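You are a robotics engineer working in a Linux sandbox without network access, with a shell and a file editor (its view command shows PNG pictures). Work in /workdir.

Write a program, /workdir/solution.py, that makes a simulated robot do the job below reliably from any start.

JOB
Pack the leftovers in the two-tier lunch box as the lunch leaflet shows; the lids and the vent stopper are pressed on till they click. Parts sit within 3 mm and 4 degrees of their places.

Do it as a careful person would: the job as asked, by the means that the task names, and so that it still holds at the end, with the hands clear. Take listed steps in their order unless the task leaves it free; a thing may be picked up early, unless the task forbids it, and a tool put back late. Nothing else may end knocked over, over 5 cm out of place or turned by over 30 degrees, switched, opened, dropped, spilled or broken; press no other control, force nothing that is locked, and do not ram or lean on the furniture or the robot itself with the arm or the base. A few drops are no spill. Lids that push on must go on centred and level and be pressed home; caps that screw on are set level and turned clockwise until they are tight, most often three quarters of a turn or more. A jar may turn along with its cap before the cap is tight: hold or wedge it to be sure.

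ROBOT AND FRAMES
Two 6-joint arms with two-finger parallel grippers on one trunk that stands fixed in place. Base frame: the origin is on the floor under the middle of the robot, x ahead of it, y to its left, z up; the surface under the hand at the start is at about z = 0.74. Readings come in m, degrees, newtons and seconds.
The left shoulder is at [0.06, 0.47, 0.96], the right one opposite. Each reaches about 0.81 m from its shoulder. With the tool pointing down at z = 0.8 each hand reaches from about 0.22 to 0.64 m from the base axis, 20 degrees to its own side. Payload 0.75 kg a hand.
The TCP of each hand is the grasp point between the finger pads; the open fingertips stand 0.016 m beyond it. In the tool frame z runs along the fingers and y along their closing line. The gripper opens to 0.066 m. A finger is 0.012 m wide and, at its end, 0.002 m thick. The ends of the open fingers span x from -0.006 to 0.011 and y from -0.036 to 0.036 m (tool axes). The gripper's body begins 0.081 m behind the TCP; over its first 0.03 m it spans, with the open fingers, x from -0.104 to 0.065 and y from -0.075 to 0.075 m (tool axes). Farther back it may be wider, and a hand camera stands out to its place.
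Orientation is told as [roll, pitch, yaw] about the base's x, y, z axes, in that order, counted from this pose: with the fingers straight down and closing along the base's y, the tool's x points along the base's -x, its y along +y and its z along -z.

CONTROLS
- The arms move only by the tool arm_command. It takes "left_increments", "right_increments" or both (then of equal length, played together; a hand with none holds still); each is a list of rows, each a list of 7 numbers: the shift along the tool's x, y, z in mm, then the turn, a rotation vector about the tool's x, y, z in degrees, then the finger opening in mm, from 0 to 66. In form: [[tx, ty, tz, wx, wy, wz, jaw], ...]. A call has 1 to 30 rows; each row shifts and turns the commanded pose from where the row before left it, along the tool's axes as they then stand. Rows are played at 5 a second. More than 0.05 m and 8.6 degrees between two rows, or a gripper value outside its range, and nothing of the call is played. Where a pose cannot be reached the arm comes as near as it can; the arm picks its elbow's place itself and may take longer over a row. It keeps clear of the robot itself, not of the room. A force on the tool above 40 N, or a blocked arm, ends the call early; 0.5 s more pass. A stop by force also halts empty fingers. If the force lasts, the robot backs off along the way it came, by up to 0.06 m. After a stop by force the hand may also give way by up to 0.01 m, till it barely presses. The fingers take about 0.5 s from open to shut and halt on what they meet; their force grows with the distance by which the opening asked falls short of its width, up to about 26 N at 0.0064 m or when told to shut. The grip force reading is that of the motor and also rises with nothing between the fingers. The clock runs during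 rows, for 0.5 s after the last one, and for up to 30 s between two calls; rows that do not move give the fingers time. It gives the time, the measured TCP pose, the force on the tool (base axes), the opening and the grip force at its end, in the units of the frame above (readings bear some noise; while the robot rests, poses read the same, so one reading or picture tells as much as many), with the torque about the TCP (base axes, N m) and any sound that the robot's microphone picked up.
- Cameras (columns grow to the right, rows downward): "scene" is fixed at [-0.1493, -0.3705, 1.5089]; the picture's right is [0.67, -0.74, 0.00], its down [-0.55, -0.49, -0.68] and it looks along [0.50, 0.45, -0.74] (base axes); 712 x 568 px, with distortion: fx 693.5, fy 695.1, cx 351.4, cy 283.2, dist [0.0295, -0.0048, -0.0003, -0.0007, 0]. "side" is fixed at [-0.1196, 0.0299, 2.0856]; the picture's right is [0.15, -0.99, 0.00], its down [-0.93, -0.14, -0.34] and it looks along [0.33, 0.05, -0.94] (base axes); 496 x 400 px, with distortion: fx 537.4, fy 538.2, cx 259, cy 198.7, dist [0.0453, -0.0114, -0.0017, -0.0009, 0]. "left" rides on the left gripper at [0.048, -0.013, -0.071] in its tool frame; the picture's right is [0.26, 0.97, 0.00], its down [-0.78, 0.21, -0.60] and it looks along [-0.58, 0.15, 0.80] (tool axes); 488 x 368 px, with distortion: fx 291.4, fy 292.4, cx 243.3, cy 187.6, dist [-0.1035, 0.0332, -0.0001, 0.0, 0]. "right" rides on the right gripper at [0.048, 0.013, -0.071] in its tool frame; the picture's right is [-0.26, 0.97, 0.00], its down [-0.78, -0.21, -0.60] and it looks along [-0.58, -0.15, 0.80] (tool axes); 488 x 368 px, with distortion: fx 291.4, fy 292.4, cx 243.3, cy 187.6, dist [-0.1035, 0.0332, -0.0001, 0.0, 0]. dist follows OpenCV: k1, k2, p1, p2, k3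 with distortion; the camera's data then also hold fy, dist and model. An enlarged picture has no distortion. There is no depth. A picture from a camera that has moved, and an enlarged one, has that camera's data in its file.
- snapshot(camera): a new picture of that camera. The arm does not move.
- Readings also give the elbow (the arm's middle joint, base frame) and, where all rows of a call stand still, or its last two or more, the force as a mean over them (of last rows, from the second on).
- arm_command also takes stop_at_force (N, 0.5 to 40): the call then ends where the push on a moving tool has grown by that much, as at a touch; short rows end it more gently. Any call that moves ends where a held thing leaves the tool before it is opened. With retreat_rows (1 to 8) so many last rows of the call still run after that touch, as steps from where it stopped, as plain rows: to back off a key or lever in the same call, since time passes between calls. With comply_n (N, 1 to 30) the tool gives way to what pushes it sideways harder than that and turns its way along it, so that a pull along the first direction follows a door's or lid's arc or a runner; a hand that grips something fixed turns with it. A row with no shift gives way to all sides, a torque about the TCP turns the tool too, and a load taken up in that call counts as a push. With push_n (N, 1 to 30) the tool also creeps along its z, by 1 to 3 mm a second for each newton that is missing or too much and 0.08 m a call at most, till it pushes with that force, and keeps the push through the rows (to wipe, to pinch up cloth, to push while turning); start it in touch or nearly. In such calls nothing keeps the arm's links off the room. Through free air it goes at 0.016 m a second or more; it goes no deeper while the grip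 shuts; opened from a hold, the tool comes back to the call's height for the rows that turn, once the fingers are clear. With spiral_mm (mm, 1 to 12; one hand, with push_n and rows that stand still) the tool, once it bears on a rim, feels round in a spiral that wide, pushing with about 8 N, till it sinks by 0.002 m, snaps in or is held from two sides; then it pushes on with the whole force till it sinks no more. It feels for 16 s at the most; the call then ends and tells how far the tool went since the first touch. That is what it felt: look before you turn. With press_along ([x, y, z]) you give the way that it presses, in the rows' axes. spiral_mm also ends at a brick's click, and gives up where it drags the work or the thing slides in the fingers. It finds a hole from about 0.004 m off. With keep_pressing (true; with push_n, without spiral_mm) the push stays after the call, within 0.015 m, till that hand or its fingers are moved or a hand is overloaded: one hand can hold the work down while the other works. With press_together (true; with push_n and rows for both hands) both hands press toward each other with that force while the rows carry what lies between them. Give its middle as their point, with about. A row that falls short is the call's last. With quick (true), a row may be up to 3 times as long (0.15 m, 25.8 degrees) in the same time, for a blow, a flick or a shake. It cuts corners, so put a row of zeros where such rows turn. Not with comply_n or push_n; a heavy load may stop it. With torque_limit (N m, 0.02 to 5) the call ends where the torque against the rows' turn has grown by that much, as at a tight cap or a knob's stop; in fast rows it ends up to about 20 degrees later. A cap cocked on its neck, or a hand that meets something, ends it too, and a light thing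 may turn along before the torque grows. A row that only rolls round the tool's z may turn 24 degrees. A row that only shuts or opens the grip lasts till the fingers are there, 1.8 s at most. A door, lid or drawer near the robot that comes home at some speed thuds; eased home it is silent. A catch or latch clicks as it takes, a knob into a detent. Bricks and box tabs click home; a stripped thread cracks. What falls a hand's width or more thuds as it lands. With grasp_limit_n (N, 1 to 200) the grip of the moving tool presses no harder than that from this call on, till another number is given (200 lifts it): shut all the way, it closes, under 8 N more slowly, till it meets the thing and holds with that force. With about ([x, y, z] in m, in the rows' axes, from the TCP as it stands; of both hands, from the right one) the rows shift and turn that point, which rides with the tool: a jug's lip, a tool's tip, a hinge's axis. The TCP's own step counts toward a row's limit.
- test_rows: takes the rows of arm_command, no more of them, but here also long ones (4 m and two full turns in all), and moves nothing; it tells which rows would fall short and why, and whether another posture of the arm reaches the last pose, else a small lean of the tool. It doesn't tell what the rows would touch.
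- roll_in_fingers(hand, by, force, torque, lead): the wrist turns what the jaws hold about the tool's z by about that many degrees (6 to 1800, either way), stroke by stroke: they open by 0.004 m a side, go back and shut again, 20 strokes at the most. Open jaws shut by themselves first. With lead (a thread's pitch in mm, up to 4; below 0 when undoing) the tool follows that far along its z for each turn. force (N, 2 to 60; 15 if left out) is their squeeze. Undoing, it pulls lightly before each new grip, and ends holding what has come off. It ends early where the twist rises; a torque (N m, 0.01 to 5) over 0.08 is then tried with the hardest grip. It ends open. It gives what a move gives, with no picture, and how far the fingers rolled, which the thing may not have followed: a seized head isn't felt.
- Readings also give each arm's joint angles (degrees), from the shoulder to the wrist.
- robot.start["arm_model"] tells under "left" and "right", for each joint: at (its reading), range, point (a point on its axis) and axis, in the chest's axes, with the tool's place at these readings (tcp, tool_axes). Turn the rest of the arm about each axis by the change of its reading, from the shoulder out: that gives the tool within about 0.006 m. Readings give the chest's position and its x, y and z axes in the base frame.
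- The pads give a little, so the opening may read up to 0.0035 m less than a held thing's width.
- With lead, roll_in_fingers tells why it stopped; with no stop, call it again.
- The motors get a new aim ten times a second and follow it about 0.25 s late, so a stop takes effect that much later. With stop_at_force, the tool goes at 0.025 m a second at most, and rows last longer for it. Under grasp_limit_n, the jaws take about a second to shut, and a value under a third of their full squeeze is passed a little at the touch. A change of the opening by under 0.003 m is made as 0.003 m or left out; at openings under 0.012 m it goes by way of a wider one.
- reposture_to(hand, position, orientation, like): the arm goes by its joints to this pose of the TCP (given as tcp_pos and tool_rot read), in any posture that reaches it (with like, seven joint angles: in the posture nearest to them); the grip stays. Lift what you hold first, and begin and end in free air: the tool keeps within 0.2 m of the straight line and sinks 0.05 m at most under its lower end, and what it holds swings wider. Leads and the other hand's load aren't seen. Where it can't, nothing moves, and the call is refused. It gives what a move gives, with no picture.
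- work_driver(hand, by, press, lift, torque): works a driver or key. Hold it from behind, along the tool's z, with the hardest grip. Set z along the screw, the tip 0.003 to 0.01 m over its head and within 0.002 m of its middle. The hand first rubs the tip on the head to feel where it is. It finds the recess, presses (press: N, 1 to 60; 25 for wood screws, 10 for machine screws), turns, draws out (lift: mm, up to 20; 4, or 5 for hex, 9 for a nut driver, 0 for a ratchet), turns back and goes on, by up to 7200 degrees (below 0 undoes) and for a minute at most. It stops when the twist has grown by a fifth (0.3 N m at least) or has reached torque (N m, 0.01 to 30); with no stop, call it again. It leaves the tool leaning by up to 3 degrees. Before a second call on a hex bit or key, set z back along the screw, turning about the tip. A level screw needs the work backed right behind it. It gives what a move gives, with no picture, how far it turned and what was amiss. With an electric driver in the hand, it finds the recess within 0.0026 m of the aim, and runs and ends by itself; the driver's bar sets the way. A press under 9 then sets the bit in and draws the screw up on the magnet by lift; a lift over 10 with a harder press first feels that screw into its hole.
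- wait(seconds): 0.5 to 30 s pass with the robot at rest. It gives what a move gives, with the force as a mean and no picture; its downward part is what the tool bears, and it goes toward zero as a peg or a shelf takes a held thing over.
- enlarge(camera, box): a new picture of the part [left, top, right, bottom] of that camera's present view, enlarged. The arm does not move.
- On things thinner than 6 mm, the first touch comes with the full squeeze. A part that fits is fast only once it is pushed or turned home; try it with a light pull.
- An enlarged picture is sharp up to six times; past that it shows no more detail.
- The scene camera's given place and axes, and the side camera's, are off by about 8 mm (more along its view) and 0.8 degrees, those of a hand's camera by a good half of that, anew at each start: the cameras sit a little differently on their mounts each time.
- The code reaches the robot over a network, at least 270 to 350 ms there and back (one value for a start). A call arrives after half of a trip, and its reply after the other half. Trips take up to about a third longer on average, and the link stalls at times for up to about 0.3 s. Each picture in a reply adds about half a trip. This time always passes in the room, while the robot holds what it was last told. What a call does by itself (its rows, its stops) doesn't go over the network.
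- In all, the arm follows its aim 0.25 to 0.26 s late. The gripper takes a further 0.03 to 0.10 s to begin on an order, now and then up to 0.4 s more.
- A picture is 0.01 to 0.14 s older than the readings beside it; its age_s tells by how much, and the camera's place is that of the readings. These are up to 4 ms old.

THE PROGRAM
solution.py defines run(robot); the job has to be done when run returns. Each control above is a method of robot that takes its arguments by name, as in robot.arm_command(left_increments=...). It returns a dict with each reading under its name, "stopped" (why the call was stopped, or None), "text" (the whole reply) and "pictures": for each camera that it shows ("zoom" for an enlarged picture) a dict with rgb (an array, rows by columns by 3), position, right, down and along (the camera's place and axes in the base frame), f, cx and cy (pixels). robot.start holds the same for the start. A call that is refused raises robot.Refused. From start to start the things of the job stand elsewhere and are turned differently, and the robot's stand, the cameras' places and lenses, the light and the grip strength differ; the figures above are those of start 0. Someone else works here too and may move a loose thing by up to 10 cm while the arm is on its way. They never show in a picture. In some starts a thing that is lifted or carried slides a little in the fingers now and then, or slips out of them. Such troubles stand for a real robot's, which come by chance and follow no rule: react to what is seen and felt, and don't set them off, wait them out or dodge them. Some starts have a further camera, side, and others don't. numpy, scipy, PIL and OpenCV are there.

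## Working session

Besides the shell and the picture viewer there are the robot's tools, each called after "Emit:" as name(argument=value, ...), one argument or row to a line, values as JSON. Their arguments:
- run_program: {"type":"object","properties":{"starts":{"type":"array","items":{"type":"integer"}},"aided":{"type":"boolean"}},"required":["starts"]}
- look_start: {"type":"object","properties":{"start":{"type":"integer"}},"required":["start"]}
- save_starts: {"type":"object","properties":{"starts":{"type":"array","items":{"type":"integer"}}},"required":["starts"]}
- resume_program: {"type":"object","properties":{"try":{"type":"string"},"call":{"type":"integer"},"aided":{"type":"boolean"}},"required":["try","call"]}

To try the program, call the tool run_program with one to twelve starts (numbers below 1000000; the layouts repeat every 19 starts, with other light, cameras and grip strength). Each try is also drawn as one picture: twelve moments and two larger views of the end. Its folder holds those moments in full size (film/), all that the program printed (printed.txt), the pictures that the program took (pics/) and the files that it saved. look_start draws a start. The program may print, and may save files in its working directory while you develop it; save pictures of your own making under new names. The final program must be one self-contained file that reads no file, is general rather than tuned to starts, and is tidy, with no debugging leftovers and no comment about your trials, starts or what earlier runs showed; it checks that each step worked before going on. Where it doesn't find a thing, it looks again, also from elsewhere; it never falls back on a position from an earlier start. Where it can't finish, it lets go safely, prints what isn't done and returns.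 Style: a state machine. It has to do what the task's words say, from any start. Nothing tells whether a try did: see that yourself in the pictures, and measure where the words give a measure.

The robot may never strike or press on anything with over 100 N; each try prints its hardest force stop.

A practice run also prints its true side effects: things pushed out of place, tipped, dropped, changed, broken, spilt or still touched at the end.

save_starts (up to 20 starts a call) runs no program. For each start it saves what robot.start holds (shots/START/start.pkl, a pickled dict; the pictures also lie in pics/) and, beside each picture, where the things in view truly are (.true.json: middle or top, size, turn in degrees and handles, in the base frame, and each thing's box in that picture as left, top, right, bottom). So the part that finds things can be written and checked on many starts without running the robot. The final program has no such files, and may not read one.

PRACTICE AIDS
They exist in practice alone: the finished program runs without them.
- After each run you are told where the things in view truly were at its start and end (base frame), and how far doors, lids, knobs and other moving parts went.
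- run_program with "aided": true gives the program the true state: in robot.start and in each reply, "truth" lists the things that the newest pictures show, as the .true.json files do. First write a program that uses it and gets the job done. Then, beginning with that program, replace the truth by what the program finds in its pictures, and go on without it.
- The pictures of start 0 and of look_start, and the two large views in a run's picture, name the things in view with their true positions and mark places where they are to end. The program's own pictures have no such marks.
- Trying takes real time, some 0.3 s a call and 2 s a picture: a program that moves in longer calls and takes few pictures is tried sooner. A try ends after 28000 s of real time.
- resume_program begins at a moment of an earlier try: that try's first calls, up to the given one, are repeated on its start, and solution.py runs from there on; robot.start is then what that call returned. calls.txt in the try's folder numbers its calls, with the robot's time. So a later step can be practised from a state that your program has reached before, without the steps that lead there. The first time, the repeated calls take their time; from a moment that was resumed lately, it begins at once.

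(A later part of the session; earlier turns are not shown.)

```bash
cd /workdir && cat src/30_shapes.py
```

```text
# ---------------------------------------------------------------- shapes (sizes are given in mm)

def rings(*profile, count=32):
    """Points of a round body from (radius, height) pairs."""
    angles = np.arange(count) * 2 * np.pi / count
    return MM * np.vstack([np.c_[r * np.cos(angles), r * np.sin(angles), np.full(count, z)] for r, z in profile])


def block(length, width, bottom, top, corner=0.1):
    """Points of an upright block with rounded corners."""
    arcs = rings((1000, 0), (1000, 0), count=16) @ turn(UP * np.pi / 16).T
    points = arcs * corner + np.sign(arcs) * (length / 2 - corner, width / 2 - corner, 0)
    points[:, 2] = np.repeat((bottom, top), 16)
    return points * MM


def ball(radius, height):
    angles = np.linspace(-80, 80, 13) * DEG
    return rings(*zip(radius * np.cos(angles), height / 2 * (1 + np.sin(angles))))


def lump(contour, *profile):
    """Points of a body from its contour and (scale, height) pairs."""
    return MM * np.vstack([np.c_[np.multiply(contour, scale), np.full(len(contour), z)] for scale, z in profile])


def basin(length, width, floor, top, wall):
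    """Walls and bottom of an open box. The bottom is set low, since fingers may come near it."""
    return [block(length, width, floor - 6, floor - FLOOR_SLACK / MM),
            *(block(wall, width, 0, top) + (side * (length - wall) / 2 * MM, 0, 0) for side in (1, -1)),
            *(block(length, wall, 0, top) + (0, side * (width - wall) / 2 * MM, 0) for side in (1, -1))]


def finger(gap, side, lengths=(0, 38), play=0.0):
    """Corners of a finger in the tool frame, at some lengths behind its tip."""
    return MM * np.array([(x, side * (gap / 2 / MM + y), 16 - h) for h in lengths
                          for x in (-1.0 - 0.325 * h, 9.3 + 0.206 * h)
                          for y in (0.083 * h - 0.15, 0.1 + 0.424 * h + play)])


def carriage(gap, side):
    return MM * np.array([(x, side * (gap / 2 / MM + y), z) for x in (0, 26) for y in (6, 36) for z in (-34, -50)])


def hand_points(gap):
    """Points on the hand in the tool frame, and the room that each of them needs."""
    fingers = np.vstack([finger(gap, side, range(0, 52, 2), 1.2) for side in (1, -1)])
    body = [(x, y, -81) for x in np.linspace(-104, 65, 7) for y in np.linspace(-75, 75, 7)]
    body += [(x, y, -125) for x in (-104, -20, 65) for y in (-75, 0, 75)] + [(55, 20, -66), (55, -20, -66)]
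    rest = np.vstack([carriage(gap, 1), carriage(gap, -1), np.multiply(body, MM), rings((60, -200), count=8)])
    return np.vstack([fingers, rest]), np.r_[np.zeros(len(fingers)), np.full(len(rest), 4 * MM)]


FLOOR_SLACK = 4 * MM
TIP = np.array([4.0, 0.0, 16.0]) * MM  # midway between the ends of the fingers, in the tool frame
DIRECTIONS = np.vstack([UP, -UP, rings(*((1000 * np.cos(a), 1000 * np.sin(a)) for a in np.arange(-2, 3) * 30 * DEG),
                                       count=16)])
SLIGHT, STEEP = (0, 10, 20), (0, 10, 20, 28, 36, 44)


class Hold:
    """How a kind of thing is gripped: its width, the squeeze in N, and tool poses in the thing's frame."""

    def __init__(self, width, squeeze, centre, depth, pitches, rolls=(0,), yaws=(0,), lowest=2.0, sway=0.0):
        self.width, self.squeeze, self.grips = width * MM, squeeze, []
        self.sway = sway * DEG  # how far it may tilt in the fingers, where that can be seen
        pitches, rolls = (sorted({a * sign for a in angles for sign in (1, -1)}) for angles in (pitches, rolls))
        for angles in product(yaws, pitches, rolls):
            self.add(centre, depth, tool_rotation(*np.radians(angles)), lowest)

    def add(self, centre, depth, rotation, lowest=2.0):
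        """The fingers end depth beyond the centre, but stay lowest above the underside."""
        tips = np.vstack([finger(self.width + 6 * MM, side, (0,)) for side in (1, -1)]) - TIP
        spare = centre[2] - lowest + (tips @ rotation[2]).min() / MM
        reach = UP * min(depth, spare / -rotation[2, 2]) * MM
        self.grips.append(pose(np.multiply(centre, MM) + rotation @ (reach - TIP), rotation))


class Kind:
    """Look and size of one kind of thing. Its frame stands on the middle of its underside."""

    def __init__(self, name, colour, parts, period=None, roughness=0.1, solids=None, floor=None, hold=None,
                 lying=False, crest=-1):
        self.name, self.colour, self.hold = name, colour, hold
        self.parts = parts if isinstance(parts, list) else [parts]  # convex bodies that show in its colour
        self.points = np.vstack(self.parts)
        self.period = period  # turn after which it looks the same; None if it is round
        self.roughness = roughness * MM  # how far its outline strays from the model
        self.crest = crest * MM  # height from which on its outline stands out from its shadow
        self.floor = floor and floor * MM  # height at which things stand in it
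        self.bodies = solids or self.parts  # convex bodies that make it up
        self.solids = [(points.min(0), points.max(0), (points @ DIRECTIONS.T).max(0)) for points in self.bodies]
        self.bulk = np.vstack(self.bodies)
        self.size = np.r_[2 * np.abs(self.bulk[:, :2]).max(0), self.bulk[:, 2].max()]
        self.middle = UP * self.size[2] / 2
        self.rests = [np.eye(4)]
        if lying:
            self.rests.append(pose((0, self.size[2] / 2, self.size[1] / 2), turn((np.pi / 2, 0, 0))))
        # Moves that leave it looking the same.
        self.twins = [flat_pose(0, 0, 0, yaw) for yaw in np.arange(0, 2 * np.pi - DEG, period or 15 * DEG)]
        if lying and period:
            self.twins += [twin @ pose(2 * self.middle, turn((np.pi, 0, 0))) for twin in self.twins]


class Thing:
    def __init__(self, kind, where):
        self.kind, self.pose = kind, where
        self.packed = False

    @property
    def middle(self):
        return apply(self.pose, self.kind.middle)

    @property
    def points(self):
        return apply(self.pose, self.kind.bulk)


# ---------------------------------------------------------------- the things of the job

FIRM, GENTLE = 200, 4
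FLANGE = MM * np.array([(x, side * y, z) for x in (59, 61.5) for side in (1, -1)
                        for y, z in ((7.8, 0), (10, 4.5), (10, 31.5), (7.8, 36))])
CHICKEN_CONTOUR = [(34.9, 0), (33.5, 7), (26.7, 12.8), (18.5, 18.3), (5.9, 19.3), (-6, 19.4), (-18.5, 18.3),
                   (-28.1, 13.5), (-32.4, 6.7), (-34.4, 0), (-34.4, -7.2), (-30.2, -14.5), (-19.7, -19.5),
                   (-6.4, -20.8), (5.9, -19.2), (16.9, -16.7), (26.3, -12.6), (33.3, -6.9)]
SHEET = MM * np.array([(x, y, z) for x, z in ((0, 4), (148, 261)) for y in (-210, 210)])
SHEET_FOOT = block(195, 420, 0, 3) + (97.5 * MM, 0, 0)

LOWER_TIER = Kind("lower tier", "teal", block(196, 130, 0, 54, 7), np.pi, 0.3, basin(196, 130, 4, 54, 2.5), 4,
                  crest=53)
UPPER_TIER = Kind("upper tier", "cream", block(196, 130, 6, 54, 7), np.pi, 0.3, basin(196, 130, 10, 54, 2.5), 10,
                  Hold(2.5, FIRM, (0, 63.75, 36), 3, SLIGHT, yaws=(0, 180), sway=3), crest=53)
BOX_LID = Kind("lid", "teal", block(196, 130, 9, 12, 2), np.pi, 0.2,
               [block(196, 130, 0, 12), block(70, 22, 12, 30), rings((8.5, 30), (8.5, 36.5))],
               hold=Hold(22, FIRM, (0, 0, 20), 5, SLIGHT, lowest=14.5, sway=2), crest=11)
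DIVIDER = Kind("divider", "orange", [block(122, 2, 0.3, 35.7), FLANGE, FLANGE * (-1, 1, 1)], np.pi, 0.3,
               hold=Hold(2, FIRM, (-28, 0, 22), 3, SLIGHT, sway=1), lying=True)
CHICKEN = Kind("chicken piece", "roast", lump(CHICKEN_CONTOUR, (0.75, 0), (1, 7), (1, 14), (0.8, 19), (0.5, 22)),
               2 * np.pi, 0.45, hold=Hold(40, GENTLE, (-2, -0.6, 10.5), 6, SLIGHT, (0, 7, 14, 17, 24), (0, 180)))
SPINACH = Kind("spinach clump", "green", rings((11, 0), (15, 4), (16.5, 10), (14.5, 14), (8, 16)), roughness=0.8,
               hold=Hold(33, GENTLE, (0, 0, 8), 5, STEEP, (0, 7), lowest=3))
RICE = Kind("rice ball", "rice", rings((15, 0), (19, 6), (20.8, 14), (20.5, 22), (15, 29.5), (8, 32)), roughness=0.7,
            hold=Hold(42, GENTLE, (0, 0, 17), 4, STEEP, (0, 7)))
POT = Kind("sauce pot", "sauce", rings((17.8, 25.9), (17.8, 26)), solids=[rings((19, 0), (19, 26))],
           hold=Hold(38, 7, (0, 0, 18), 2, STEEP))
POT_LID = Kind("pot lid", "pink", rings((22.5, 0), (22.5, 11)), hold=Hold(45, 7, (0, 0, 6), 3, STEEP))
CUP = Kind("fluted cup", "yellow", rings((24.5, 22.9), (24.5, 23)), roughness=0.3, solids=[rings((17.5, 0), (24.5, 23))],
           hold=Hold(49, GENTLE, (0, 0, 21), 6, STEEP))
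PLUM = Kind("plum", "purple", ball(15.3, 30), hold=Hold(31, GENTLE, (0, 0, 15), 3, STEEP))
STOPPER = Kind("vent stopper", "orange", [rings((10.5, 7.5), (10.5, 18), (9.5, 19)), rings((3.6, 0), (5, 2), (5, 8))],
               hold=Hold(21, 7, (0, 0, 13), 3, STEEP, lowest=8.5), lying=True)
TRAY = Kind("tray", "plain", block(319, 289, 6, 10, 17), np.pi, 1.0, basin(319, 289, 4, 10, 9), 4)
MAT = Kind("mat", "plain", block(322, 300, 6, 10, 17), np.pi, 1.0, basin(322, 300, 4, 10, 9), 4)
LEAFLET = Kind("leaflet", "plain", [SHEET, SHEET_FOOT], 2 * np.pi, 1.0, [np.vstack([SHEET, SHEET_FOOT])])
DECK = Kind("deck", "black", block(344, 1200, 0, 833))

# What lies on its side is stood up with the tool leaning one way before and the other way after.
for lean in (38 * DEG, 52 * DEG):
    for side in (1, -1):
        STOPPER.hold.add((0, 0, 13), 3, tool_rotation(0.0, side * lean), 8.5)
        DIVIDER.hold.add((60.25, side * (2.9 + 5.2 * np.cos(lean)), 22), 0, tool_rotation(np.pi / 2, side * lean))
```

```bash
cd /workdir && cat src/40_vision.py
```

```text
# ---------------------------------------------------------------- seeing

# For each colour, the ranges of hue (degrees), saturation and brightness: score 0, 1, 1, 0 at the four marks.
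ANY = (-999, -998, 998, 999)
COLOURS = {
    "teal": ((140, 160, 200, 215), (0.12, 0.35, 2, 3), (0.03, 0.08, 2, 3)),
    "cream": ((34, 39, 90, 120), (0.03, 0.08, 0.28, 0.42), (0.25, 0.4, 2, 3)),
    "orange": ((5, 14, 28, 35), (0.48, 0.62, 2, 3), (0.1, 0.2, 2, 3)),
    "roast": ((5, 18, 39, 44), (0.3, 0.66, 2, 3), (0.05, 0.12, 2, 3)),
    "green": ((45, 58, 120, 150), (0.05, 0.2, 2, 3), (0.02, 0.06, 0.55, 0.8)),
    "rice": ((28, 36, 65, 90), (0.035, 0.1, 0.28, 0.42), (0.12, 0.25, 2, 3)),
    "sauce": ((38, 43, 65, 80), (0.2, 0.42, 2, 3), (0.25, 0.45, 2, 3)),
    "yellow": ((36, 43, 62, 75), (0.45, 0.62, 2, 3), (0.18, 0.32, 2, 3)),
    "pink": ((-55, -40, -8, 2), (0.25, 0.45, 2, 3), (0.15, 0.3, 2, 3)),
    "purple": ((-70, -45, 0, 14), (0.12, 0.28, 2, 3), (0.02, 0.06, 0.5, 0.7)),
    "plain": (ANY, (-2, -1, 0.15, 0.36), (0.12, 0.25, 2, 3)),
    "black": (ANY, ANY, (-2, -1, 0.15, 0.45)),
}
GAMMA = 2.2
OVEREXPOSED = {
    "cream": (ANY, (-2, -1, 0.1, 0.2), (0.86, 0.94, 2, 3)),
    "orange": ((5, 14, 50, 58), (0.5, 0.65, 2, 3), (0.93, 0.97, 2, 3)),
}


def sample(image, pixels, outside=0.0):
    pixels = np.asarray(pixels, np.float32)
    return cv2.remap(image, pixels[..., 0], pixels[..., 1], cv2.INTER_LINEAR, borderValue=outside)


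def white_balance(pictures):
    """Gains that make the commonest near-grey of the pictures neutral."""
    pixels = np.vstack([picture["rgb"][::2, ::2].reshape(-1, 3) for picture in pictures]).astype(float)
    pixels = np.log(pixels[(pixels.max(1) < 245) & (pixels.min(1) > 60)])
    edges = np.arange(-0.18, 0.181, 0.006)
    counts = np.histogram2d(pixels[:, 0] - pixels[:, 1], pixels[:, 2] - pixels[:, 1], (edges, edges))[0]
    red, blue = np.unravel_index(ndimage.gaussian_filter(counts, 2).argmax(), counts.shape)
    return np.exp(-np.array([edges[red] + 0.003, 0.0, edges[blue] + 0.003])).astype(np.float32)


class View:
    """A picture of a hand camera, with the arm's readings at the time."""

    def __init__(self, arm, picture, things=()):
        self.arm, self.gap, self.things = arm, arm.gap, things
        self.rgb = cv2.GaussianBlur(picture["rgb"].astype(np.float32) / 255, (0, 0), 0.7)
        self.light = cv2.GaussianBlur((picture["rgb"].astype(np.float32) / 255) ** GAMMA, (0, 0), 0.7)
        self.focus, self.middle = picture["f"], np.array([picture["cx"], picture["cy"]])
        self.q = arm.solve(camera_pose(picture) @ inverse(arm.mount), arm.q)
        self.load = arm.gravity(self.q)
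        self.jitter = np.zeros(6)
        self.scores, self.known = {}, (None, None)
        self.hidden = np.zeros(self.rgb.shape[:2], np.float32)

    def hide_fingers(self):
        mount = inverse(self.arm.mount @ small_pose(self.arm.error[10:]))
        for sign in (1, -1):
            for part in (finger(self.gap, sign, (0, 70)), carriage(self.gap, sign)):
                self.cover(self.pixels(apply(mount, part)), 2)

    def cover(self, pixels, margin):
        hull = cv2.convexHull(np.clip(pixels, -9000, 9000).round().astype(np.int32))
        cv2.fillConvexPoly(self.hidden, hull, 1.0)
        cv2.polylines(self.hidden, [hull], True, 1.0, 2 * margin)

    def blocked(self, points, own):
        """Which points of the thing own lie behind other things."""
        behind = np.zeros(len(points), bool)
        for thing in self.things:
            if thing is own:
                continue
            ends = apply(inverse(thing.pose), np.vstack([points, self.camera[:3, 3]]))
            low, high, heights = ends.min(0), ends.max(0), ends @ DIRECTIONS.T
            rise = heights[-1] - heights[:-1] + 1e-12
            for least, most, offsets in thing.kind.solids:
                if np.all(least < high) and np.all(most > low):
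                    crossing = (offsets - heights[:-1]) / rise
                    enters, leaves = np.where(rise < 0, crossing, -9).max(1), np.where(rise > 0, crossing, 1).min(1)
                    behind |= (enters > 0.02) & (enters < leaves)
        return behind

    @property
    def camera(self):
        key = self.arm.error.tobytes() + self.jitter.tobytes()
        if key != self.known[0]:
            self.known = key, displaced(self.arm.true_camera(self.q, self.load, self.arm.error), self.jitter)
        return self.known[1]

    def pixels(self, local):
        return self.middle + self.focus * local[..., :2] / np.maximum(local[..., 2:], 1e-3)

    def project(self, points):
        return self.pixels(apply(inverse(self.camera), points))

    @cached_property
    def hsv(self):
        # A channel that is nearly clipped says little about the cast, and bright colours come out paler.
        gains = 1 + (self.arm.balance - 1) * np.clip((1 - self.rgb) / 0.15, 0, 1)
        hue, saturation, value = cv2.split(cv2.cvtColor(self.rgb * gains, cv2.COLOR_RGB2HSV))
        return (hue + 90) % 360 - 90, saturation / (1.55 - 0.8 * value), value

    def score(self, colour):
        if colour not in self.scores:
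            scores = [np.prod([np.interp(channel, marks, (0, 1, 1, 0)) for channel, marks in zip(self.hsv, ranges)], 0)
                      for ranges in (COLOURS[colour], OVEREXPOSED.get(colour)) if ranges]
            self.scores[colour] = np.max(scores, 0).astype(np.float32)
        return self.scores[colour]


def outline(view, kind, where, spacing=4.0):
    """Model points along the outline of a thing in a view, with their pixels and outward normals."""
    hulls, found = [], [np.empty((0, 8))]
    for points in kind.parts:
        local = apply(inverse(view.camera) @ where, points)
        if local[:, 2].min() < 0.015:
            continue
        pixels = view.pixels(local)
        hull = cv2.convexHull(pixels.astype(np.float32), returnPoints=False).ravel()
        following = np.roll(hull, -1)
        sides = pixels[following] - pixels[hull]
        lengths = np.linalg.norm(sides, axis=1) + 1e-9
        normals = sides[:, ::-1] * (1, -1) / lengths[:, None]
        ends = np.cumsum(lengths)
        count = int(np.clip(ends[-1] / spacing, 24, 300))
        marks = (np.arange(count) + 0.5) * ends[-1] / count
        side = np.searchsorted(ends, marks)
        share = (1 - (ends[side] - marks) / lengths[side])[:, None]
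        model = points[hull[side]] * (1 - share) + points[following[side]] * share
        found.append(np.c_[model, view.project(apply(where, model)), normals[side], np.full(count, len(hulls))])
        hulls.append((normals, (normals * pixels[hull]).sum(1)))
    found = np.vstack(found)
    for index, (normals, offsets) in enumerate(hulls):
        found = found[(found[:, 7] == index) | ((found[:, 3:5] @ normals.T - offsets).max(1) > 1.5)]
    found = found[found[:, 2] > kind.crest]
    return found[:, :3], found[:, 3:5], found[:, 5:7]


PLAIN_SHARE = 0.25


def steepness(light, edges, colour):
    """How fast lines of colour samples change across their edges; mere shading of the inner colour counts little."""
    change = np.gradient(light, axis=1)
    if colour == "cream":  # the lit rim is brighter than both the wall and what lies beyond
        return np.maximum(-change[..., 2], 0)
    rows = np.arange(len(light))[:, None]
    inner, outer = (light[rows, np.clip(edges[:, None] + span, 0, light.shape[1] - 1)].mean(1)
                    for span in (np.arange(-6, -1), np.arange(3, 8)))
    other = outer - inner * ((outer * inner).sum(1) / ((inner ** 2).sum(1) + 1e-9))[:, None]
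    other /= np.linalg.norm(other, axis=1)[:, None] + 1e-9
    return np.maximum((change * other[:, None]).sum(2), 0) + PLAIN_SHARE * np.linalg.norm(change, axis=2)


class Sighting:
    """The edges of one thing in one view, sought within reach pixels of where it is expected."""

    def __init__(self, view, thing, reach):
        self.view, self.thing, self.swell = view, thing, 0.0
        points, pixels, normals = outline(view, thing.kind, thing.pose)
        width = int(max(4, reach))
        steps = np.arange(-2 * reach - width, 2 * reach + width + 1) / 2
        lines = pixels[:, None] + steps[:, None] * normals[:, None]
        self.seen, self.visible = 0.0, 0
        self.points, self.normals, self.offsets = points[:0], normals[:0], np.empty(0)
        hidden = sample(view.hidden, lines, 1.0) > 0.1 if len(points) else np.True_
        if hidden.all():
            return
        profile = sample(view.score(thing.kind.colour), lines)
        sums = np.cumsum(profile, 1)
        drop = (2 * sums[:, width:-width] - sums[:, :-2 * width] - sums[:, 2 * width:]) / width
        drop[ndimage.maximum_filter1d(hidden, 7, 1)[:, width:-width]] = 0
        best = width + (drop * np.exp(-0.5 * (steps[width:-width] / reach) ** 2)).argmax(1)
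        rows = np.arange(len(points))
        strength = drop[rows, best - width]
        # The colours tell which edge it is; the steepest change of the picture tells just where it lies.
        slope = steepness(sample(view.light, lines), best, thing.kind.colour)
        near = slope.astype(float) ** 4 * np.exp(-0.5 * ((steps - steps[best, None] - 0.25) / 1.0) ** 2) + 1e-30
        shift = (near * steps).sum(1) / near.sum(1)
        visible = ~hidden[:, len(steps) // 2 - 3:len(steps) // 2 + 4].any(1)
        visible &= ~view.blocked(apply(thing.pose, points), thing)
        good = visible & (strength > 0.25)
        self.seen, self.visible = visible.mean(), visible.sum()
        self.points, self.normals = points[good], normals[good]
        self.offsets = (pixels[good] * normals[good]).sum(1) + shift[good]

    def misses(self):
        """Distance of each edge from the outline in pixels, the edge's place, and its pixels per metre there."""
        view = self.view
        world = apply(self.thing.pose, self.points)
        local = apply(inverse(view.camera), world)
        slant = (local[:, :2] * self.normals).sum(1) / local[:, 2]
        gradient = (np.c_[self.normals, -slant] * (view.focus / local[:, 2:])) @ view.camera[:3, :3].T
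        return (view.pixels(local) * self.normals).sum(1) - self.offsets + self.swell, world, gradient

    def noise(self, gradient, blur=1.0):
        return np.hypot(0.5 * blur, self.thing.kind.roughness * np.linalg.norm(gradient, axis=1).mean())

    def agreeing(self):
        """How many of the visible places on the outline have their edge close by."""
        if not len(self.points):
            return 0
        miss, _, gradient = self.misses()
        noise = self.noise(gradient)
        return int((np.abs(miss - self.swell + np.clip(self.swell, -2 * noise, 2 * noise)) < 2.5 * noise).sum())


def displaced(a, twist):
    """Pose a, shifted and turned about its own origin along the base axes."""
    return pose(a[:3, 3] + twist[:3], turn(twist[3:]) @ a[:3, :3])


class Belief:
    """By how much some things that move as one may be off their poses, along and about the axes of a frame."""

    def __init__(self, things, spread, frame=None):
        self.expected = {thing: thing.pose for thing in things}
        self.spread, self.offset = spread, np.zeros(6)
        self.frame = pose(things[0].middle) if frame is None else frame

    def move(self, step):
        self.offset = self.offset + step
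        for thing, expected in self.expected.items():
            thing.pose = self.frame @ small_pose(self.offset) @ inverse(self.frame) @ expected


JITTER = np.r_[[0.3 * MM] * 3, [0.06 * DEG] * 3]


def adjust(sightings, beliefs, arms=(), blur=1.0, rounds=3):
    """Moves the things that have a belief, and the calibration of the arms, till the outlines lie on the edges."""
    sightings = [s for s in sightings if len(s.points) > 3]
    views = [view for view in dict.fromkeys(s.view for s in sightings) if view.arm in arms]
    views = views if len(views) > 1 else []
    owners = {thing: belief for belief in beliefs for thing in belief.expected}
    columns, size = {}, 0
    for group, width in ((beliefs, 6), (arms, 16), (views, 6), (sightings, 1)):
        for member in group:
            columns[member] = np.arange(size, size + width)
            size += width
    for _ in range(rounds):
        spread, offset = np.ones(size), np.zeros(size)
        for belief in beliefs:
            spread[columns[belief]], offset[columns[belief]] = belief.spread, belief.offset
        for arm in arms:
            spread[columns[arm]], offset[columns[arm]] = arm.spread, arm.error - arm.expected
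        for view in views:
            spread[columns[view]], offset[columns[view]] = JITTER, view.jitter
        levers = {view: view.arm.camera_levers(view.q, view.load) for view in {s.view for s in sightings}}
        normal, pull = np.zeros((size, size)), np.zeros(size)
        for s in sightings:
            miss, world, gradient = s.misses()
            noise = s.noise(gradient, blur)
            spread[columns[s]], offset[columns[s]] = noise, s.swell
            parts = {s: np.ones((len(miss), 1))}
            if s.thing in owners:
                belief = owners[s.thing]
                pivot, axes = apply(belief.frame, belief.offset[:3]), belief.frame[:3, :3]
                parts[belief] = np.c_[gradient @ axes, np.cross(world - pivot, gradient) @ axes]
            moved = -np.c_[gradient, np.cross(world - s.view.camera[:3, 3], gradient)]
            if s.view in views:
                parts[s.view] = moved
            if s.view.arm in arms:
                parts[s.view.arm] = moved @ levers[s.view]
            jacobian, index = np.hstack(list(parts.values())), np.concatenate([columns[member] for member in parts])
            # Neighbouring edges err alike, so a long outline counts for less than its length.
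            weight = min(1.0, 3 / np.sqrt(len(miss))) / (noise ** 2 + 0.5 * miss ** 2)
            normal[np.ix_(index, index)] += jacobian.T @ (jacobian * weight[:, None])
            pull[index] += jacobian.T @ (weight * miss)
        spread = np.maximum(spread, 1e-9)
        step = -spread * np.linalg.solve(normal * np.outer(spread, spread) + np.eye(size),
                                         pull * spread + offset / spread)
        for belief in beliefs:
            belief.move(step[columns[belief]])
        for arm in arms:
            arm.error = arm.error + step[columns[arm]]
        for view in views:
            view.jitter += step[columns[view]]
        for s in sightings:
            s.swell += step[columns[s]][0]


def leeway(shift, height=0.0, yaw=0.0, tilt=0.0):
    """Spread of a pose from mm and degrees."""
    return np.r_[shift * MM, shift * MM, height * MM, tilt * DEG, tilt * DEG, yaw * DEG]


def agreement(sightings):
    """Share of the visible outline that lies on edges, and how many whole outlines are visible."""
    return (sum(s.agreeing() for s in sightings) / max(1, sum(s.visible for s in sightings)),
            sum(s.seen for s in sightings))


def fit(thing, views, spread, reaches=(12, 6, 3, 3), frame=None):
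    """Draws a thing onto its edges and returns the agreement."""
    beliefs = [Belief([thing], spread, frame)]
    for reach in reaches:
        sightings = [Sighting(view, thing, reach) for view in views]
        adjust(sightings, beliefs, blur=max(1.0, reach / 3), rounds=2)
    return agreement(sightings)


def patches(views, kind, rest, middle, radius, covers=(), cover_score=0.0):
    """Places near middle where the views show a patch of a kind's colour and shape, the clearest first.

    Where the things in covers stand, the colour is taken to match by cover_score.
    """
    points = apply(rest, kind.points)
    size = np.ptp(points[:, :2], axis=0)
    cell = float(np.clip(np.sqrt(size.prod()) / 16, 2 * MM, 10 * MM))
    half = int(norm(size) / 2 / cell) + 5
    ticks = np.arange(-int(radius / cell) - half, int(radius / cell) + half + 1) * cell
    wide = np.linalg.norm(points[:, :2], axis=1)
    level = points[wide > 0.97 * wide.max(), 2]
    grid = np.stack(np.meshgrid(middle[0] + ticks, middle[1] + ticks, middle[2] + (level.mean() + level.max()) / 2),
                    -1)[:, :, 0]
    colour, weight = np.zeros((2, *grid.shape[:2]), np.float32)
    for view in views:
        ray = view.camera[:3, 3] - grid
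        steep = np.clip(3 * (ray[..., 2] / np.linalg.norm(ray, axis=2) - 0.45), 0, 1).astype(np.float32)
        pixels = view.project(grid)
        clear = steep * (1 - sample(view.hidden, pixels, 1.0))
        colour += clear * sample(view.score(kind.colour), pixels)
        weight += clear
    known = (weight > 0.05).astype(np.float32)
    colour = known * colour / np.maximum(weight, 0.05)
    for thing in covers:
        corners = (thing.points[:, :2] - grid[0, 0, :2]) / cell
        cv2.fillConvexPoly(colour, cv2.convexHull(corners.round().astype(np.int32)), cover_score)
    yaws = np.arange(0, kind.period, max(4 * DEG, 3 * cell / size.max())) if kind.period else np.zeros(1)
    responses = []
    for yaw in yaws:
        inner = np.zeros((2 * half + 1,) * 2, np.uint8)
        corners = (points @ turn(UP * yaw).T)[:, :2] / cell + half
        cv2.fillConvexPoly(inner, cv2.convexHull(corners.round().astype(np.int32)), 1)
        ring = cv2.dilate(inner, cv2.getStructuringElement(cv2.MORPH_ELLIPSE, (9, 9))) - inner
        means = []
        for mask in (inner, ring):
            kernel = (mask / mask.sum()).astype(np.float32)
            share = cv2.filter2D(known, -1, kernel)
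            means.append((cv2.filter2D(colour, -1, kernel) / np.maximum(share, 0.01), share))
        responses.append((means[0][0] - means[1][0]) * np.clip(2 * np.minimum(means[0][1], means[1][1]) - 0.2, 0, 1))
    response = np.max(responses, 0)
    peak = (response == ndimage.maximum_filter(response, int(max(size.min(), 25 * MM) / cell) | 1)) & (response > 0.15)
    peak &= np.linalg.norm(grid[..., :2] - middle[:2], axis=2) <= radius
    order = sorted(zip(*np.nonzero(peak)), key=lambda at: -response[at])
    return [flat_pose(*grid[at][:2], middle[2], yaws[np.argmax([r[at] for r in responses])]) @ rest for at in order]
```

```bash
cd /workdir && cat src/50_survey.py src/55_scene.py src/60_planning.py
```

```text
# ---------------------------------------------------------------- calibration

TABLE_MIDDLE = np.array([0.45, 0.1, TABLE_Z + 3 * MM])
TABLE_RADIUS = 0.68


def calibrate_mount(arm, pictures):
    """Finds how the camera sits on the hand from the outline of the open fingers; tells whether it fits."""
    view = View(arm, dict(pictures[-1], rgb=np.max([picture["rgb"] for picture in pictures], 0)))
    fingers = Thing(Kind("fingers", "black", [finger(arm.gap, 1), finger(arm.gap, -1)]), arm.true_tool(view.q))
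    firmness = 1 / np.r_[arm.ERROR_SPREAD[10:], 0.3] ** 2
    for depth in (0, -12 * MM, 12 * MM):
        arm.error[10:] = 0, 0, depth, 0, 0, 0
        for reach in (28, 24, 16, 10, 6, 4, 3, 3):
            sighting = Sighting(view, fingers, reach)
            for _ in range(3):
                miss, world, gradient = sighting.misses()
                moved = -np.c_[gradient, np.cross(world - view.camera[:3, 3], gradient)]
                jacobian = np.c_[moved @ np.kron(np.eye(2), view.camera[:3, :3]), np.ones(len(miss))]
                weight = 0.3 / ((reach / 6) ** 2 + 0.5 * miss ** 2)
                step = -np.linalg.solve(jacobian.T @ (jacobian * weight[:, None]) + np.diag(firmness),
                                        jacobian.T @ (weight * miss) + firmness * np.r_[arm.error[10:], sighting.swell])
                arm.error[10:] += step[:6]
                sighting.swell += step[6]
        if sighting.agreeing() > 0.57 * sighting.visible:
            arm.expected[10:] = arm.error[10:]
            arm.spread[10:] = leeway(0.2, 0.3, 0.15, 0.1)
            return True
    return False


def landmarks_in(view):
    """Sightings of the small things that cannot be mistaken, even with the camera's place in doubt."""
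    found = []
    for kind in (POT_LID, PLUM, SPINACH, CUP):
        for where in patches([view], kind, np.eye(4), TABLE_MIDDLE, TABLE_RADIUS)[:3]:
            thing = Thing(kind, where)
            quality, seen = fit(thing, [view], leeway(10, 10), (8, 4, 3))
            if quality > 0.7 and seen > 0.6 and abs(thing.pose[2, 3] - TABLE_MIDDLE[2]) < 35 * MM:
                found.append(Sighting(view, thing, 3))
    return found


def rough_calibration(views):
    """Calibrates the arms view by view, matching the landmarks of each with those seen before."""
    beliefs, sightings = {}, []
    for view in views:
        fresh = landmarks_in(view)
        for s in fresh:
            ray = s.thing.pose[:3, 3] - view.camera[:3, 3]
            s.thing.pose = shifted(s.thing.pose, ray * (TABLE_MIDDLE[2] - s.thing.pose[2, 3]) / ray[2])
        pairs = [(s, thing, (thing.pose - s.thing.pose)[:2, 3]) for s in fresh for thing in beliefs
                 if thing.kind is s.thing.kind and norm((thing.pose - s.thing.pose)[:2, 3]) < 55 * MM]
        votes = [[(s, thing) for s, thing, other in pairs if norm(other - shift) < 18 * MM]
                 for shift in sorted((pair[2] for pair in pairs), key=norm)]
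        for s, thing in max(votes, key=len, default=[]):
            s.thing = thing
        for s in fresh:
            beliefs.setdefault(s.thing, Belief([s.thing], leeway(100, 2)))
        sightings += fresh
        for blur in (20, 5, 1.5):
            adjust(sightings, list(beliefs.values()), {s.view.arm for s in sightings}, blur, 2)
    return sightings


# ---------------------------------------------------------------- the scene

INVENTORY = {POT_LID: 2, PLUM: 2, SPINACH: 2, CUP: 2, CHICKEN: 2, LOWER_TIER: 1, BOX_LID: 1, UPPER_TIER: 1, POT: 2,
             RICE: 2, DIVIDER: 2, STOPPER: 1, TRAY: 1, MAT: 1, LEAFLET: 1}
DISTINCT = (POT_LID, PLUM, SPINACH, CUP, CHICKEN, LOWER_TIER, BOX_LID)
FIXTURES = (TRAY, MAT, LEAFLET, DECK)
NEAR_EDGE = 0.15
MARGINS = {LEAFLET: 6 * MM}


class Scene:
    """What stands on the table, as far as it has been seen."""

    def __init__(self):
        self.things = [Thing(DECK, np.eye(4))]
        self.carried = []

    def all_of(self, *kinds):
        return [thing for thing in self.things if thing.kind in kinds]

    def lacking(self):
        known = [thing.kind for thing in self.things + self.carried]
        return [kind for kind, count in INVENTORY.items() if known.count(kind) < count]

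    def packed(self):
        return [thing for thing in self.things if thing.packed]

    def under(self, point, own=None):
        """The topmost tray or tier that has a point over its floor, or None."""
        basins = [thing for thing in self.things if thing.kind.floor and thing is not own
                  and np.all(np.abs(apply(inverse(thing.pose), point)[:2]) < thing.kind.size[:2] / 2)
                  and thing.pose[2, 3] < point[2]]
        return max(basins, key=lambda thing: thing.pose[2, 3], default=None)

    def ground(self, point, own=None):
        basin = self.under(point, own)
        if basin is None:
            return TABLE_Z
        return basin.kind.floor + (TABLE_Z if basin.kind in FIXTURES else basin.pose[2, 3])

    def set_on_ground(self, thing):
        ground = TABLE_Z if thing.kind in FIXTURES else self.ground(thing.middle, thing)
        lowest = thing.points[:, 2].min() if tilt_of(thing.pose) > 45 * DEG else thing.pose[2, 3]
        thing.pose = raised(thing.pose, ground - lowest)

    def clearance(self, points, ignore=(), limit=12 * MM):
        """Distance from each point to the nearest thing, up to limit."""
        flat = points.reshape(-1, 3)
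        room = np.minimum(flat[:, 2] - TABLE_Z + FLOOR_SLACK, limit)
        low, high = flat.min(0) - 2 * limit, flat.max(0) + 2 * limit
        for thing in self.things:
            corners = thing.points
            if thing in ignore or np.any(corners.min(0) > high) or np.any(corners.max(0) < low):
                continue
            local, margin = apply(inverse(thing.pose), flat), MARGINS.get(thing.kind, 0.0)
            for least, most, offsets in thing.kind.solids:
                near = np.all((local > least - limit - margin) & (local < most + limit + margin), 1)
                room[near] = np.minimum(room[near], (local[near] @ DIRECTIONS.T - offsets).max(1) - margin)
        return room.reshape(points.shape[:-1])

    def free(self, outlines, own):
        """Which outlines, lying just over the ground, keep well away from the things and from the rims."""
        if not len(outlines):
            return np.zeros(0, bool)
        from_things = self.clearance(outlines + 20 * MM * UP, [own, *self.all_of(TRAY, MAT)], 22 * MM)
        from_small = self.clearance(outlines + 3 * MM * UP, [own, *self.all_of(TRAY, MAT)], 10 * MM)
        from_rims = self.clearance(outlines - MM * UP, [own], 7 * MM)
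        return (from_things.min(1) > 21 * MM) & (from_small.min(1) > 9 * MM) & (from_rims.min(1) > 5 * MM)

    def taken(self, thing):
        """Whether a find is only a part of something that is known already."""
        for other in self.things:
            if other.kind.colour == thing.kind.colour:
                local = apply(inverse(other.pose), thing.middle)
                if np.all(np.abs(local[:2]) < other.kind.size[:2] / 2 + 3 * MM) and abs(local[2]) < 60 * MM:
                    return True
        return False

    def locate(self, kind, views, middle=TABLE_MIDDLE, radius=TABLE_RADIUS, depth=2):
        """Things of a kind that the views show near middle, and that are not known otherwise; the surest first."""
        finds = []
        for rest in kind.rests:
            lying = tilt_of(rest) > 1
            turns = 8 if lying and not kind.period else 2 if kind.period == 2 * np.pi else 1
            wide = int(np.clip(kind.size[0] / (10 * MM), 8, 24))
            covers = self.all_of(*{MAT: (BOX_LID, UPPER_TIER, DIVIDER), LEAFLET: (TRAY, MAT)}.get(kind, ()))
            for where in patches(views, kind, rest, middle, radius, covers, float(kind is MAT))[:6]:
                if where[0, 3] < NEAR_EDGE or self.taken(Thing(kind, where)):
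                    continue
                trials = []
                for yaw in np.arange(turns) * 2 * np.pi / turns:
                    centre = apply(where, kind.middle)
                    thing = Thing(kind, pose(centre, turn(UP * yaw)) @ shifted(where, -centre))
                    quality, seen = fit(thing, views, leeway(wide, depth, 15), (wide, wide // 2, 4, 3))
                    trials.append((quality * min(1.0, 0.5 + seen) * (0.9 if lying else 1.0), thing))
                finds.append(max(trials, key=lambda trial: trial[0]))
        return sorted(finds, key=lambda find: -find[0])

    def take_stock(self, views, kinds, least=0.5):
        """Adds the things of some kinds that are still lacking and that the views show."""
        for kind in [kind for kind in kinds if kind in self.lacking()]:
            for quality, thing in self.locate(kind, views):
                if quality > least and kind in self.lacking() and not self.taken(thing):
                    self.things.append(thing)

    def register(self, views, reaches):
        """Adjusts the things and the calibration of the arms to all views together."""
        things = [thing for thing in self.things if thing.kind is not DECK]
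        for thing in things:
            self.set_on_ground(thing)
        beliefs = [Belief([thing], leeway(15, 0.5 if self.all_of(TRAY, MAT)[1:] else 2, 10)) for thing in things]
        for reach in reaches:
            sightings = [Sighting(view, thing, reach) for view in views for thing in things]
            sightings = [s for s in sightings if s.seen > 0.25 and len(s.points) > 0.4 * s.visible]
            adjust(sightings, beliefs, {view.arm for view in views}, max(1.0, reach / 3), 2)


# ---------------------------------------------------------------- planning

RELEASE = 3.5 * MM  # the fingers let go with this much play
HOVER_ROOM = 14 * MM
RELAY_COST, BARE_TABLE_COST = 3.0, 3.0


def backed(tool, distance):
    """A tool pose, drawn back along the fingers."""
    return tool @ pose(-distance * UP)


def release_opening(hold):
    return max(hold.width + RELEASE, 13 * MM)


class Leg:
    """One carry by one arm. The thing, taken as its twin, is set down at place; last tells if that is its goal."""

    def __init__(self, arm, twin, grip, opening, place, cost):
        self.arm, self.twin, self.grip, self.opening, self.place, self.cost = arm, twin, grip, opening, place, cost
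        self.last = True


class Planner:
    """Chooses arms, grips and ways."""

    def __init__(self, scene, arms):
        self.scene, self.arms = scene, arms

    def room(self, tools, gap, ignore=(), load=None):
        """Least distance from the hand, and the points of its load, to the things, for each tool pose."""
        points, radii = hand_points(gap)
        if load is not None:
            points, radii = np.vstack([points, load]), np.r_[radii, np.zeros(len(load))]
        world = points @ np.swapaxes(tools[..., :3, :3], -1, -2) + tools[..., None, :3, 3]
        return (self.scene.clearance(world, ignore, 19 * MM) - radii).min(-1)

    def awkwardness(self, arm, tools, gap, ignore):
        """A cost for each tool pose, which is infinite where the arm cannot work from it."""
        lean = np.arccos(np.clip(-tools[..., 2, 2], -1, 1))
        wrist = tools[..., :3, 3] - arm.WRIST * tools[..., :3, 2] - arm.shoulder
        reach = np.maximum(np.linalg.norm(wrist, axis=-1), np.linalg.norm(wrist + 60 * MM * UP, axis=-1))
        roll = wrap(np.arctan2(-tools[..., 0, 1], tools[..., 1, 1]) - np.arctan2(wrist[..., 1], wrist[..., 0]))
        cost = (lean / (20 * DEG)) ** 2 + (np.maximum(reach - 0.555, 0) / 0.025) ** 2 + (roll / (170 * DEG)) ** 4
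        cost[(lean > 55 * DEG) | (reach > arm.SPAN - 4 * MM) | (np.abs(roll) > 160 * DEG)] = np.inf
        possible = np.isfinite(cost)
        if possible.any():
            lifted = tools[possible] + (pose(25 * MM * UP) - np.eye(4))
            room = np.min([self.room(at, gap, ignore) for at in (tools[possible], backed(tools[possible], 50 * MM), lifted)], 0)
            cost[possible] += np.where(room > 0.3 * MM, (np.maximum(5 * MM - room, 0) / (2.5 * MM)) ** 2, np.inf)
        return cost

    def options(self, arm, kind, where, gap, ignore):
        """Tool poses and their costs for a thing at a pose, by grip and twin."""
        tools = where @ np.array(kind.twins)[None] @ np.array(kind.hold.grips)[:, None]
        return tools, self.awkwardness(arm, tools, gap, ignore)

    def picks(self, arm, kind, where, ignore):
        """Like options, with a wide or else a narrow opening, which is returned too."""
        wide, narrow = min(WIDE_OPEN, kind.hold.width + 14 * MM), release_opening(kind.hold) + 2 * MM
        tools, costs = self.options(arm, kind, where, wide, ignore)
        tight = self.options(arm, kind, where, narrow, ignore)[1] + 1.5 if costs.max() > 1.5 else costs
        return tools, np.minimum(costs, tight), np.where(costs <= tight, wide, narrow)

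    def places(self, arm, kind, where, ignore):
        opening = release_opening(kind.hold)
        tools, costs = self.options(arm, kind, where, opening, ignore)
        return tools, costs, np.full(costs.shape, opening)

    @staticmethod
    def best_leg(arm, kind, picks, places, bound=np.inf):
        """The cheapest pair of a pick and a place with the same grip, or None if none costs less than bound."""
        while True:
            totals = picks[1].min(1) + places[1].min(1)
            grip = totals.argmin()
            if totals[grip] >= bound:
                return None
            pick, place = (grip, picks[1][grip].argmin()), (grip, places[1][grip].argmin())
            if not arm.reaches(picks[0][pick], picks[2][pick]):
                picks[1][pick] = np.inf
            elif not arm.reaches(places[0][place], places[2][place]):
                places[1][place] = np.inf
            else:
                return Leg(arm, kind.twins[pick[1]], kind.hold.grips[grip], picks[2][pick],
                           places[0][place] @ inverse(kind.hold.grips[grip]), totals[grip])

    def spots(self, thing, arms, goal, count=2):
        """Free places, well apart, where a thing can be left for some arms; best on the tray or the mat."""
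        scene, kind = self.scene, thing.kind
        known = np.vstack([other.points[:, :2] for other in scene.things if other.kind not in (DECK, LEAFLET)])
        border = cv2.convexHull(known.astype(np.float32))
        grid = product(*(np.arange(low, high, 15 * MM) for low, high in zip(known.min(0), known.max(0))))
        ranked = []
        for x, y in grid:
            reach = max(norm(arm.shoulder[:2] - (x, y)) for arm in arms)
            if reach < 0.68 and cv2.pointPolygonTest(border, (x, y), True) > kind.size[0] / 2:
                basin = scene.under((x, y, 1.0), thing)
                if basin is None or basin.kind in FIXTURES:
                    cost = max(reach, 0.52) + 0.05 * norm(thing.middle[:2] - (x, y))
                    ranked.append((cost, x, y, scene.ground((x, y, 1.0), thing)))
        ranked.sort()
        outline = kind.bulk * (1, 1, 0) + 5 * MM * UP
        found = []
        for yaw in yaw_of(goal) + np.arange(0, kind.period or 0.1, np.pi / 4):
            wheres = np.array([flat_pose(x, y, z, yaw) for _, x, y, z in ranked]).reshape(-1, 4, 4)
            points = outline @ wheres[:, :3, :3].transpose(0, 2, 1) + wheres[:, None, :3, 3]
            wheres = wheres[scene.free(points, thing)]
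            bare = wheres[:, 2, 3] < TABLE_Z + MM
            for group in (wheres[~bare], wheres[bare]):
                for _ in range(count):
                    found += list(group[:1])
                    group = group[np.linalg.norm((group - group[:1])[:, :2, 3], axis=1) > 40 * MM]
        return found

    def plan(self, thing, goal, bed=()):
        """The next leg that takes a thing toward its goal, or None. The fingers may touch the things in bed."""
        kind, ignore = thing.kind, [thing]
        picks = {arm: self.picks(arm, kind, thing.pose, ignore) for arm in self.arms}
        places = {arm: self.places(arm, kind, goal, [thing, *bed]) for arm in self.arms}
        upright = tilt_of(thing.pose) < 30 * DEG
        legs = [self.best_leg(arm, kind, picks[arm], places[arm]) for arm in self.arms if upright]
        best = min(filter(None, legs), key=lambda leg: leg.cost, default=None)
        for first, second in product(self.arms, repeat=2):
            least = picks[first][1].min() + places[second][1].min() + RELAY_COST
            for spot in self.spots(thing, (first, second), goal) if least < (best.cost if best else np.inf) else ():
                toll = RELAY_COST + BARE_TABLE_COST * (spot[2, 3] < TABLE_Z + MM)
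                bound = (best.cost if best else np.inf) - toll
                if least - RELAY_COST >= bound:
                    continue
                onward = self.best_leg(second, kind, self.picks(second, kind, spot, ignore), places[second],
                                       bound - picks[first][1].min())
                leg = onward and self.best_leg(first, kind, picks[first], self.places(first, kind, spot, ignore),
                                               bound - onward.cost)
                if leg:
                    best, leg.last = leg, False
                    leg.cost += onward.cost + toll
        return best

    def aside(self, arm, goal):
        """A free place where an arm can leave its load, or None."""
        thing, grip = arm.load, inverse(arm.held)
        places = np.array([spot @ twin for spot in self.spots(thing, [arm], goal) for twin in thing.kind.twins])
        opening = release_opening(thing.kind.hold)
        costs = self.awkwardness(arm, places.reshape(-1, 4, 4) @ grip, opening, ())
        return next((places[i] for i in costs.argsort() if costs[i] < np.inf and arm.reaches(places[i] @ grip, opening)),
                    None)

    def hover(self, tool, gap, load):
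        """The lowest pose straight above a tool pose from which on the hand and its load stay well clear."""
        return self.first_clear([raised(tool, height) for height in np.arange(0, 160, 2) * MM], gap, load)

    def stand_off(self, tool):
        """Likewise along the fingers, for the empty hand at any opening."""
        return self.first_clear([backed(tool, back) for back in np.arange(24, 160, 4) * MM], WIDE_OPEN, TIP[None])

    def first_clear(self, tools, gap, load):
        near = self.room(np.array(tools), gap, self.scene.all_of(DECK, LEAFLET), load) < HOVER_ROOM
        return tools[min(len(tools) - 1, np.flatnonzero(near).max(initial=-1) + 1)]

    def way(self, arm, target):
        """Joint readings that take the hand and its load over all things to a pose."""
        load = arm.load_points
        points = np.vstack([hand_points(WIDE_OPEN)[0], *([load] if arm.load else [])])
        skyline = max(thing.points[:, 2].max() for thing in self.scene.things if thing.kind not in FIXTURES)
        ways = []
        for inward, lift in product((0.0, 0.1, -0.08), (22 * MM, 60 * MM)):
            ends = [raised(end, max(0.0, skyline + lift - apply(end, points)[:, 2].min())) for end in (arm.tool, target)]
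            corners = [ends[0], *(shifted(end, (-inward, 0, 0)) for end in ends if inward), ends[1]]
            try:
                rise, whole = len(arm.line(corners[:1], 35 * MM)), arm.line([*corners, target], 35 * MM)
                across = whole[max(0, rise - 2):len(arm.line(corners, 35 * MM))]
            except OutOfReach:
                continue
            room = self.room(np.array([arm.true_tool(q) for q in across]), WIDE_OPEN, load=load).min()
            if room > 8 * MM:
                return whole
            ways.append((room, whole))
        room, whole = max(ways, key=lambda way: way[0], default=(-1.0, None))
        if room < 0:
            raise OutOfReach()
        return whole
```

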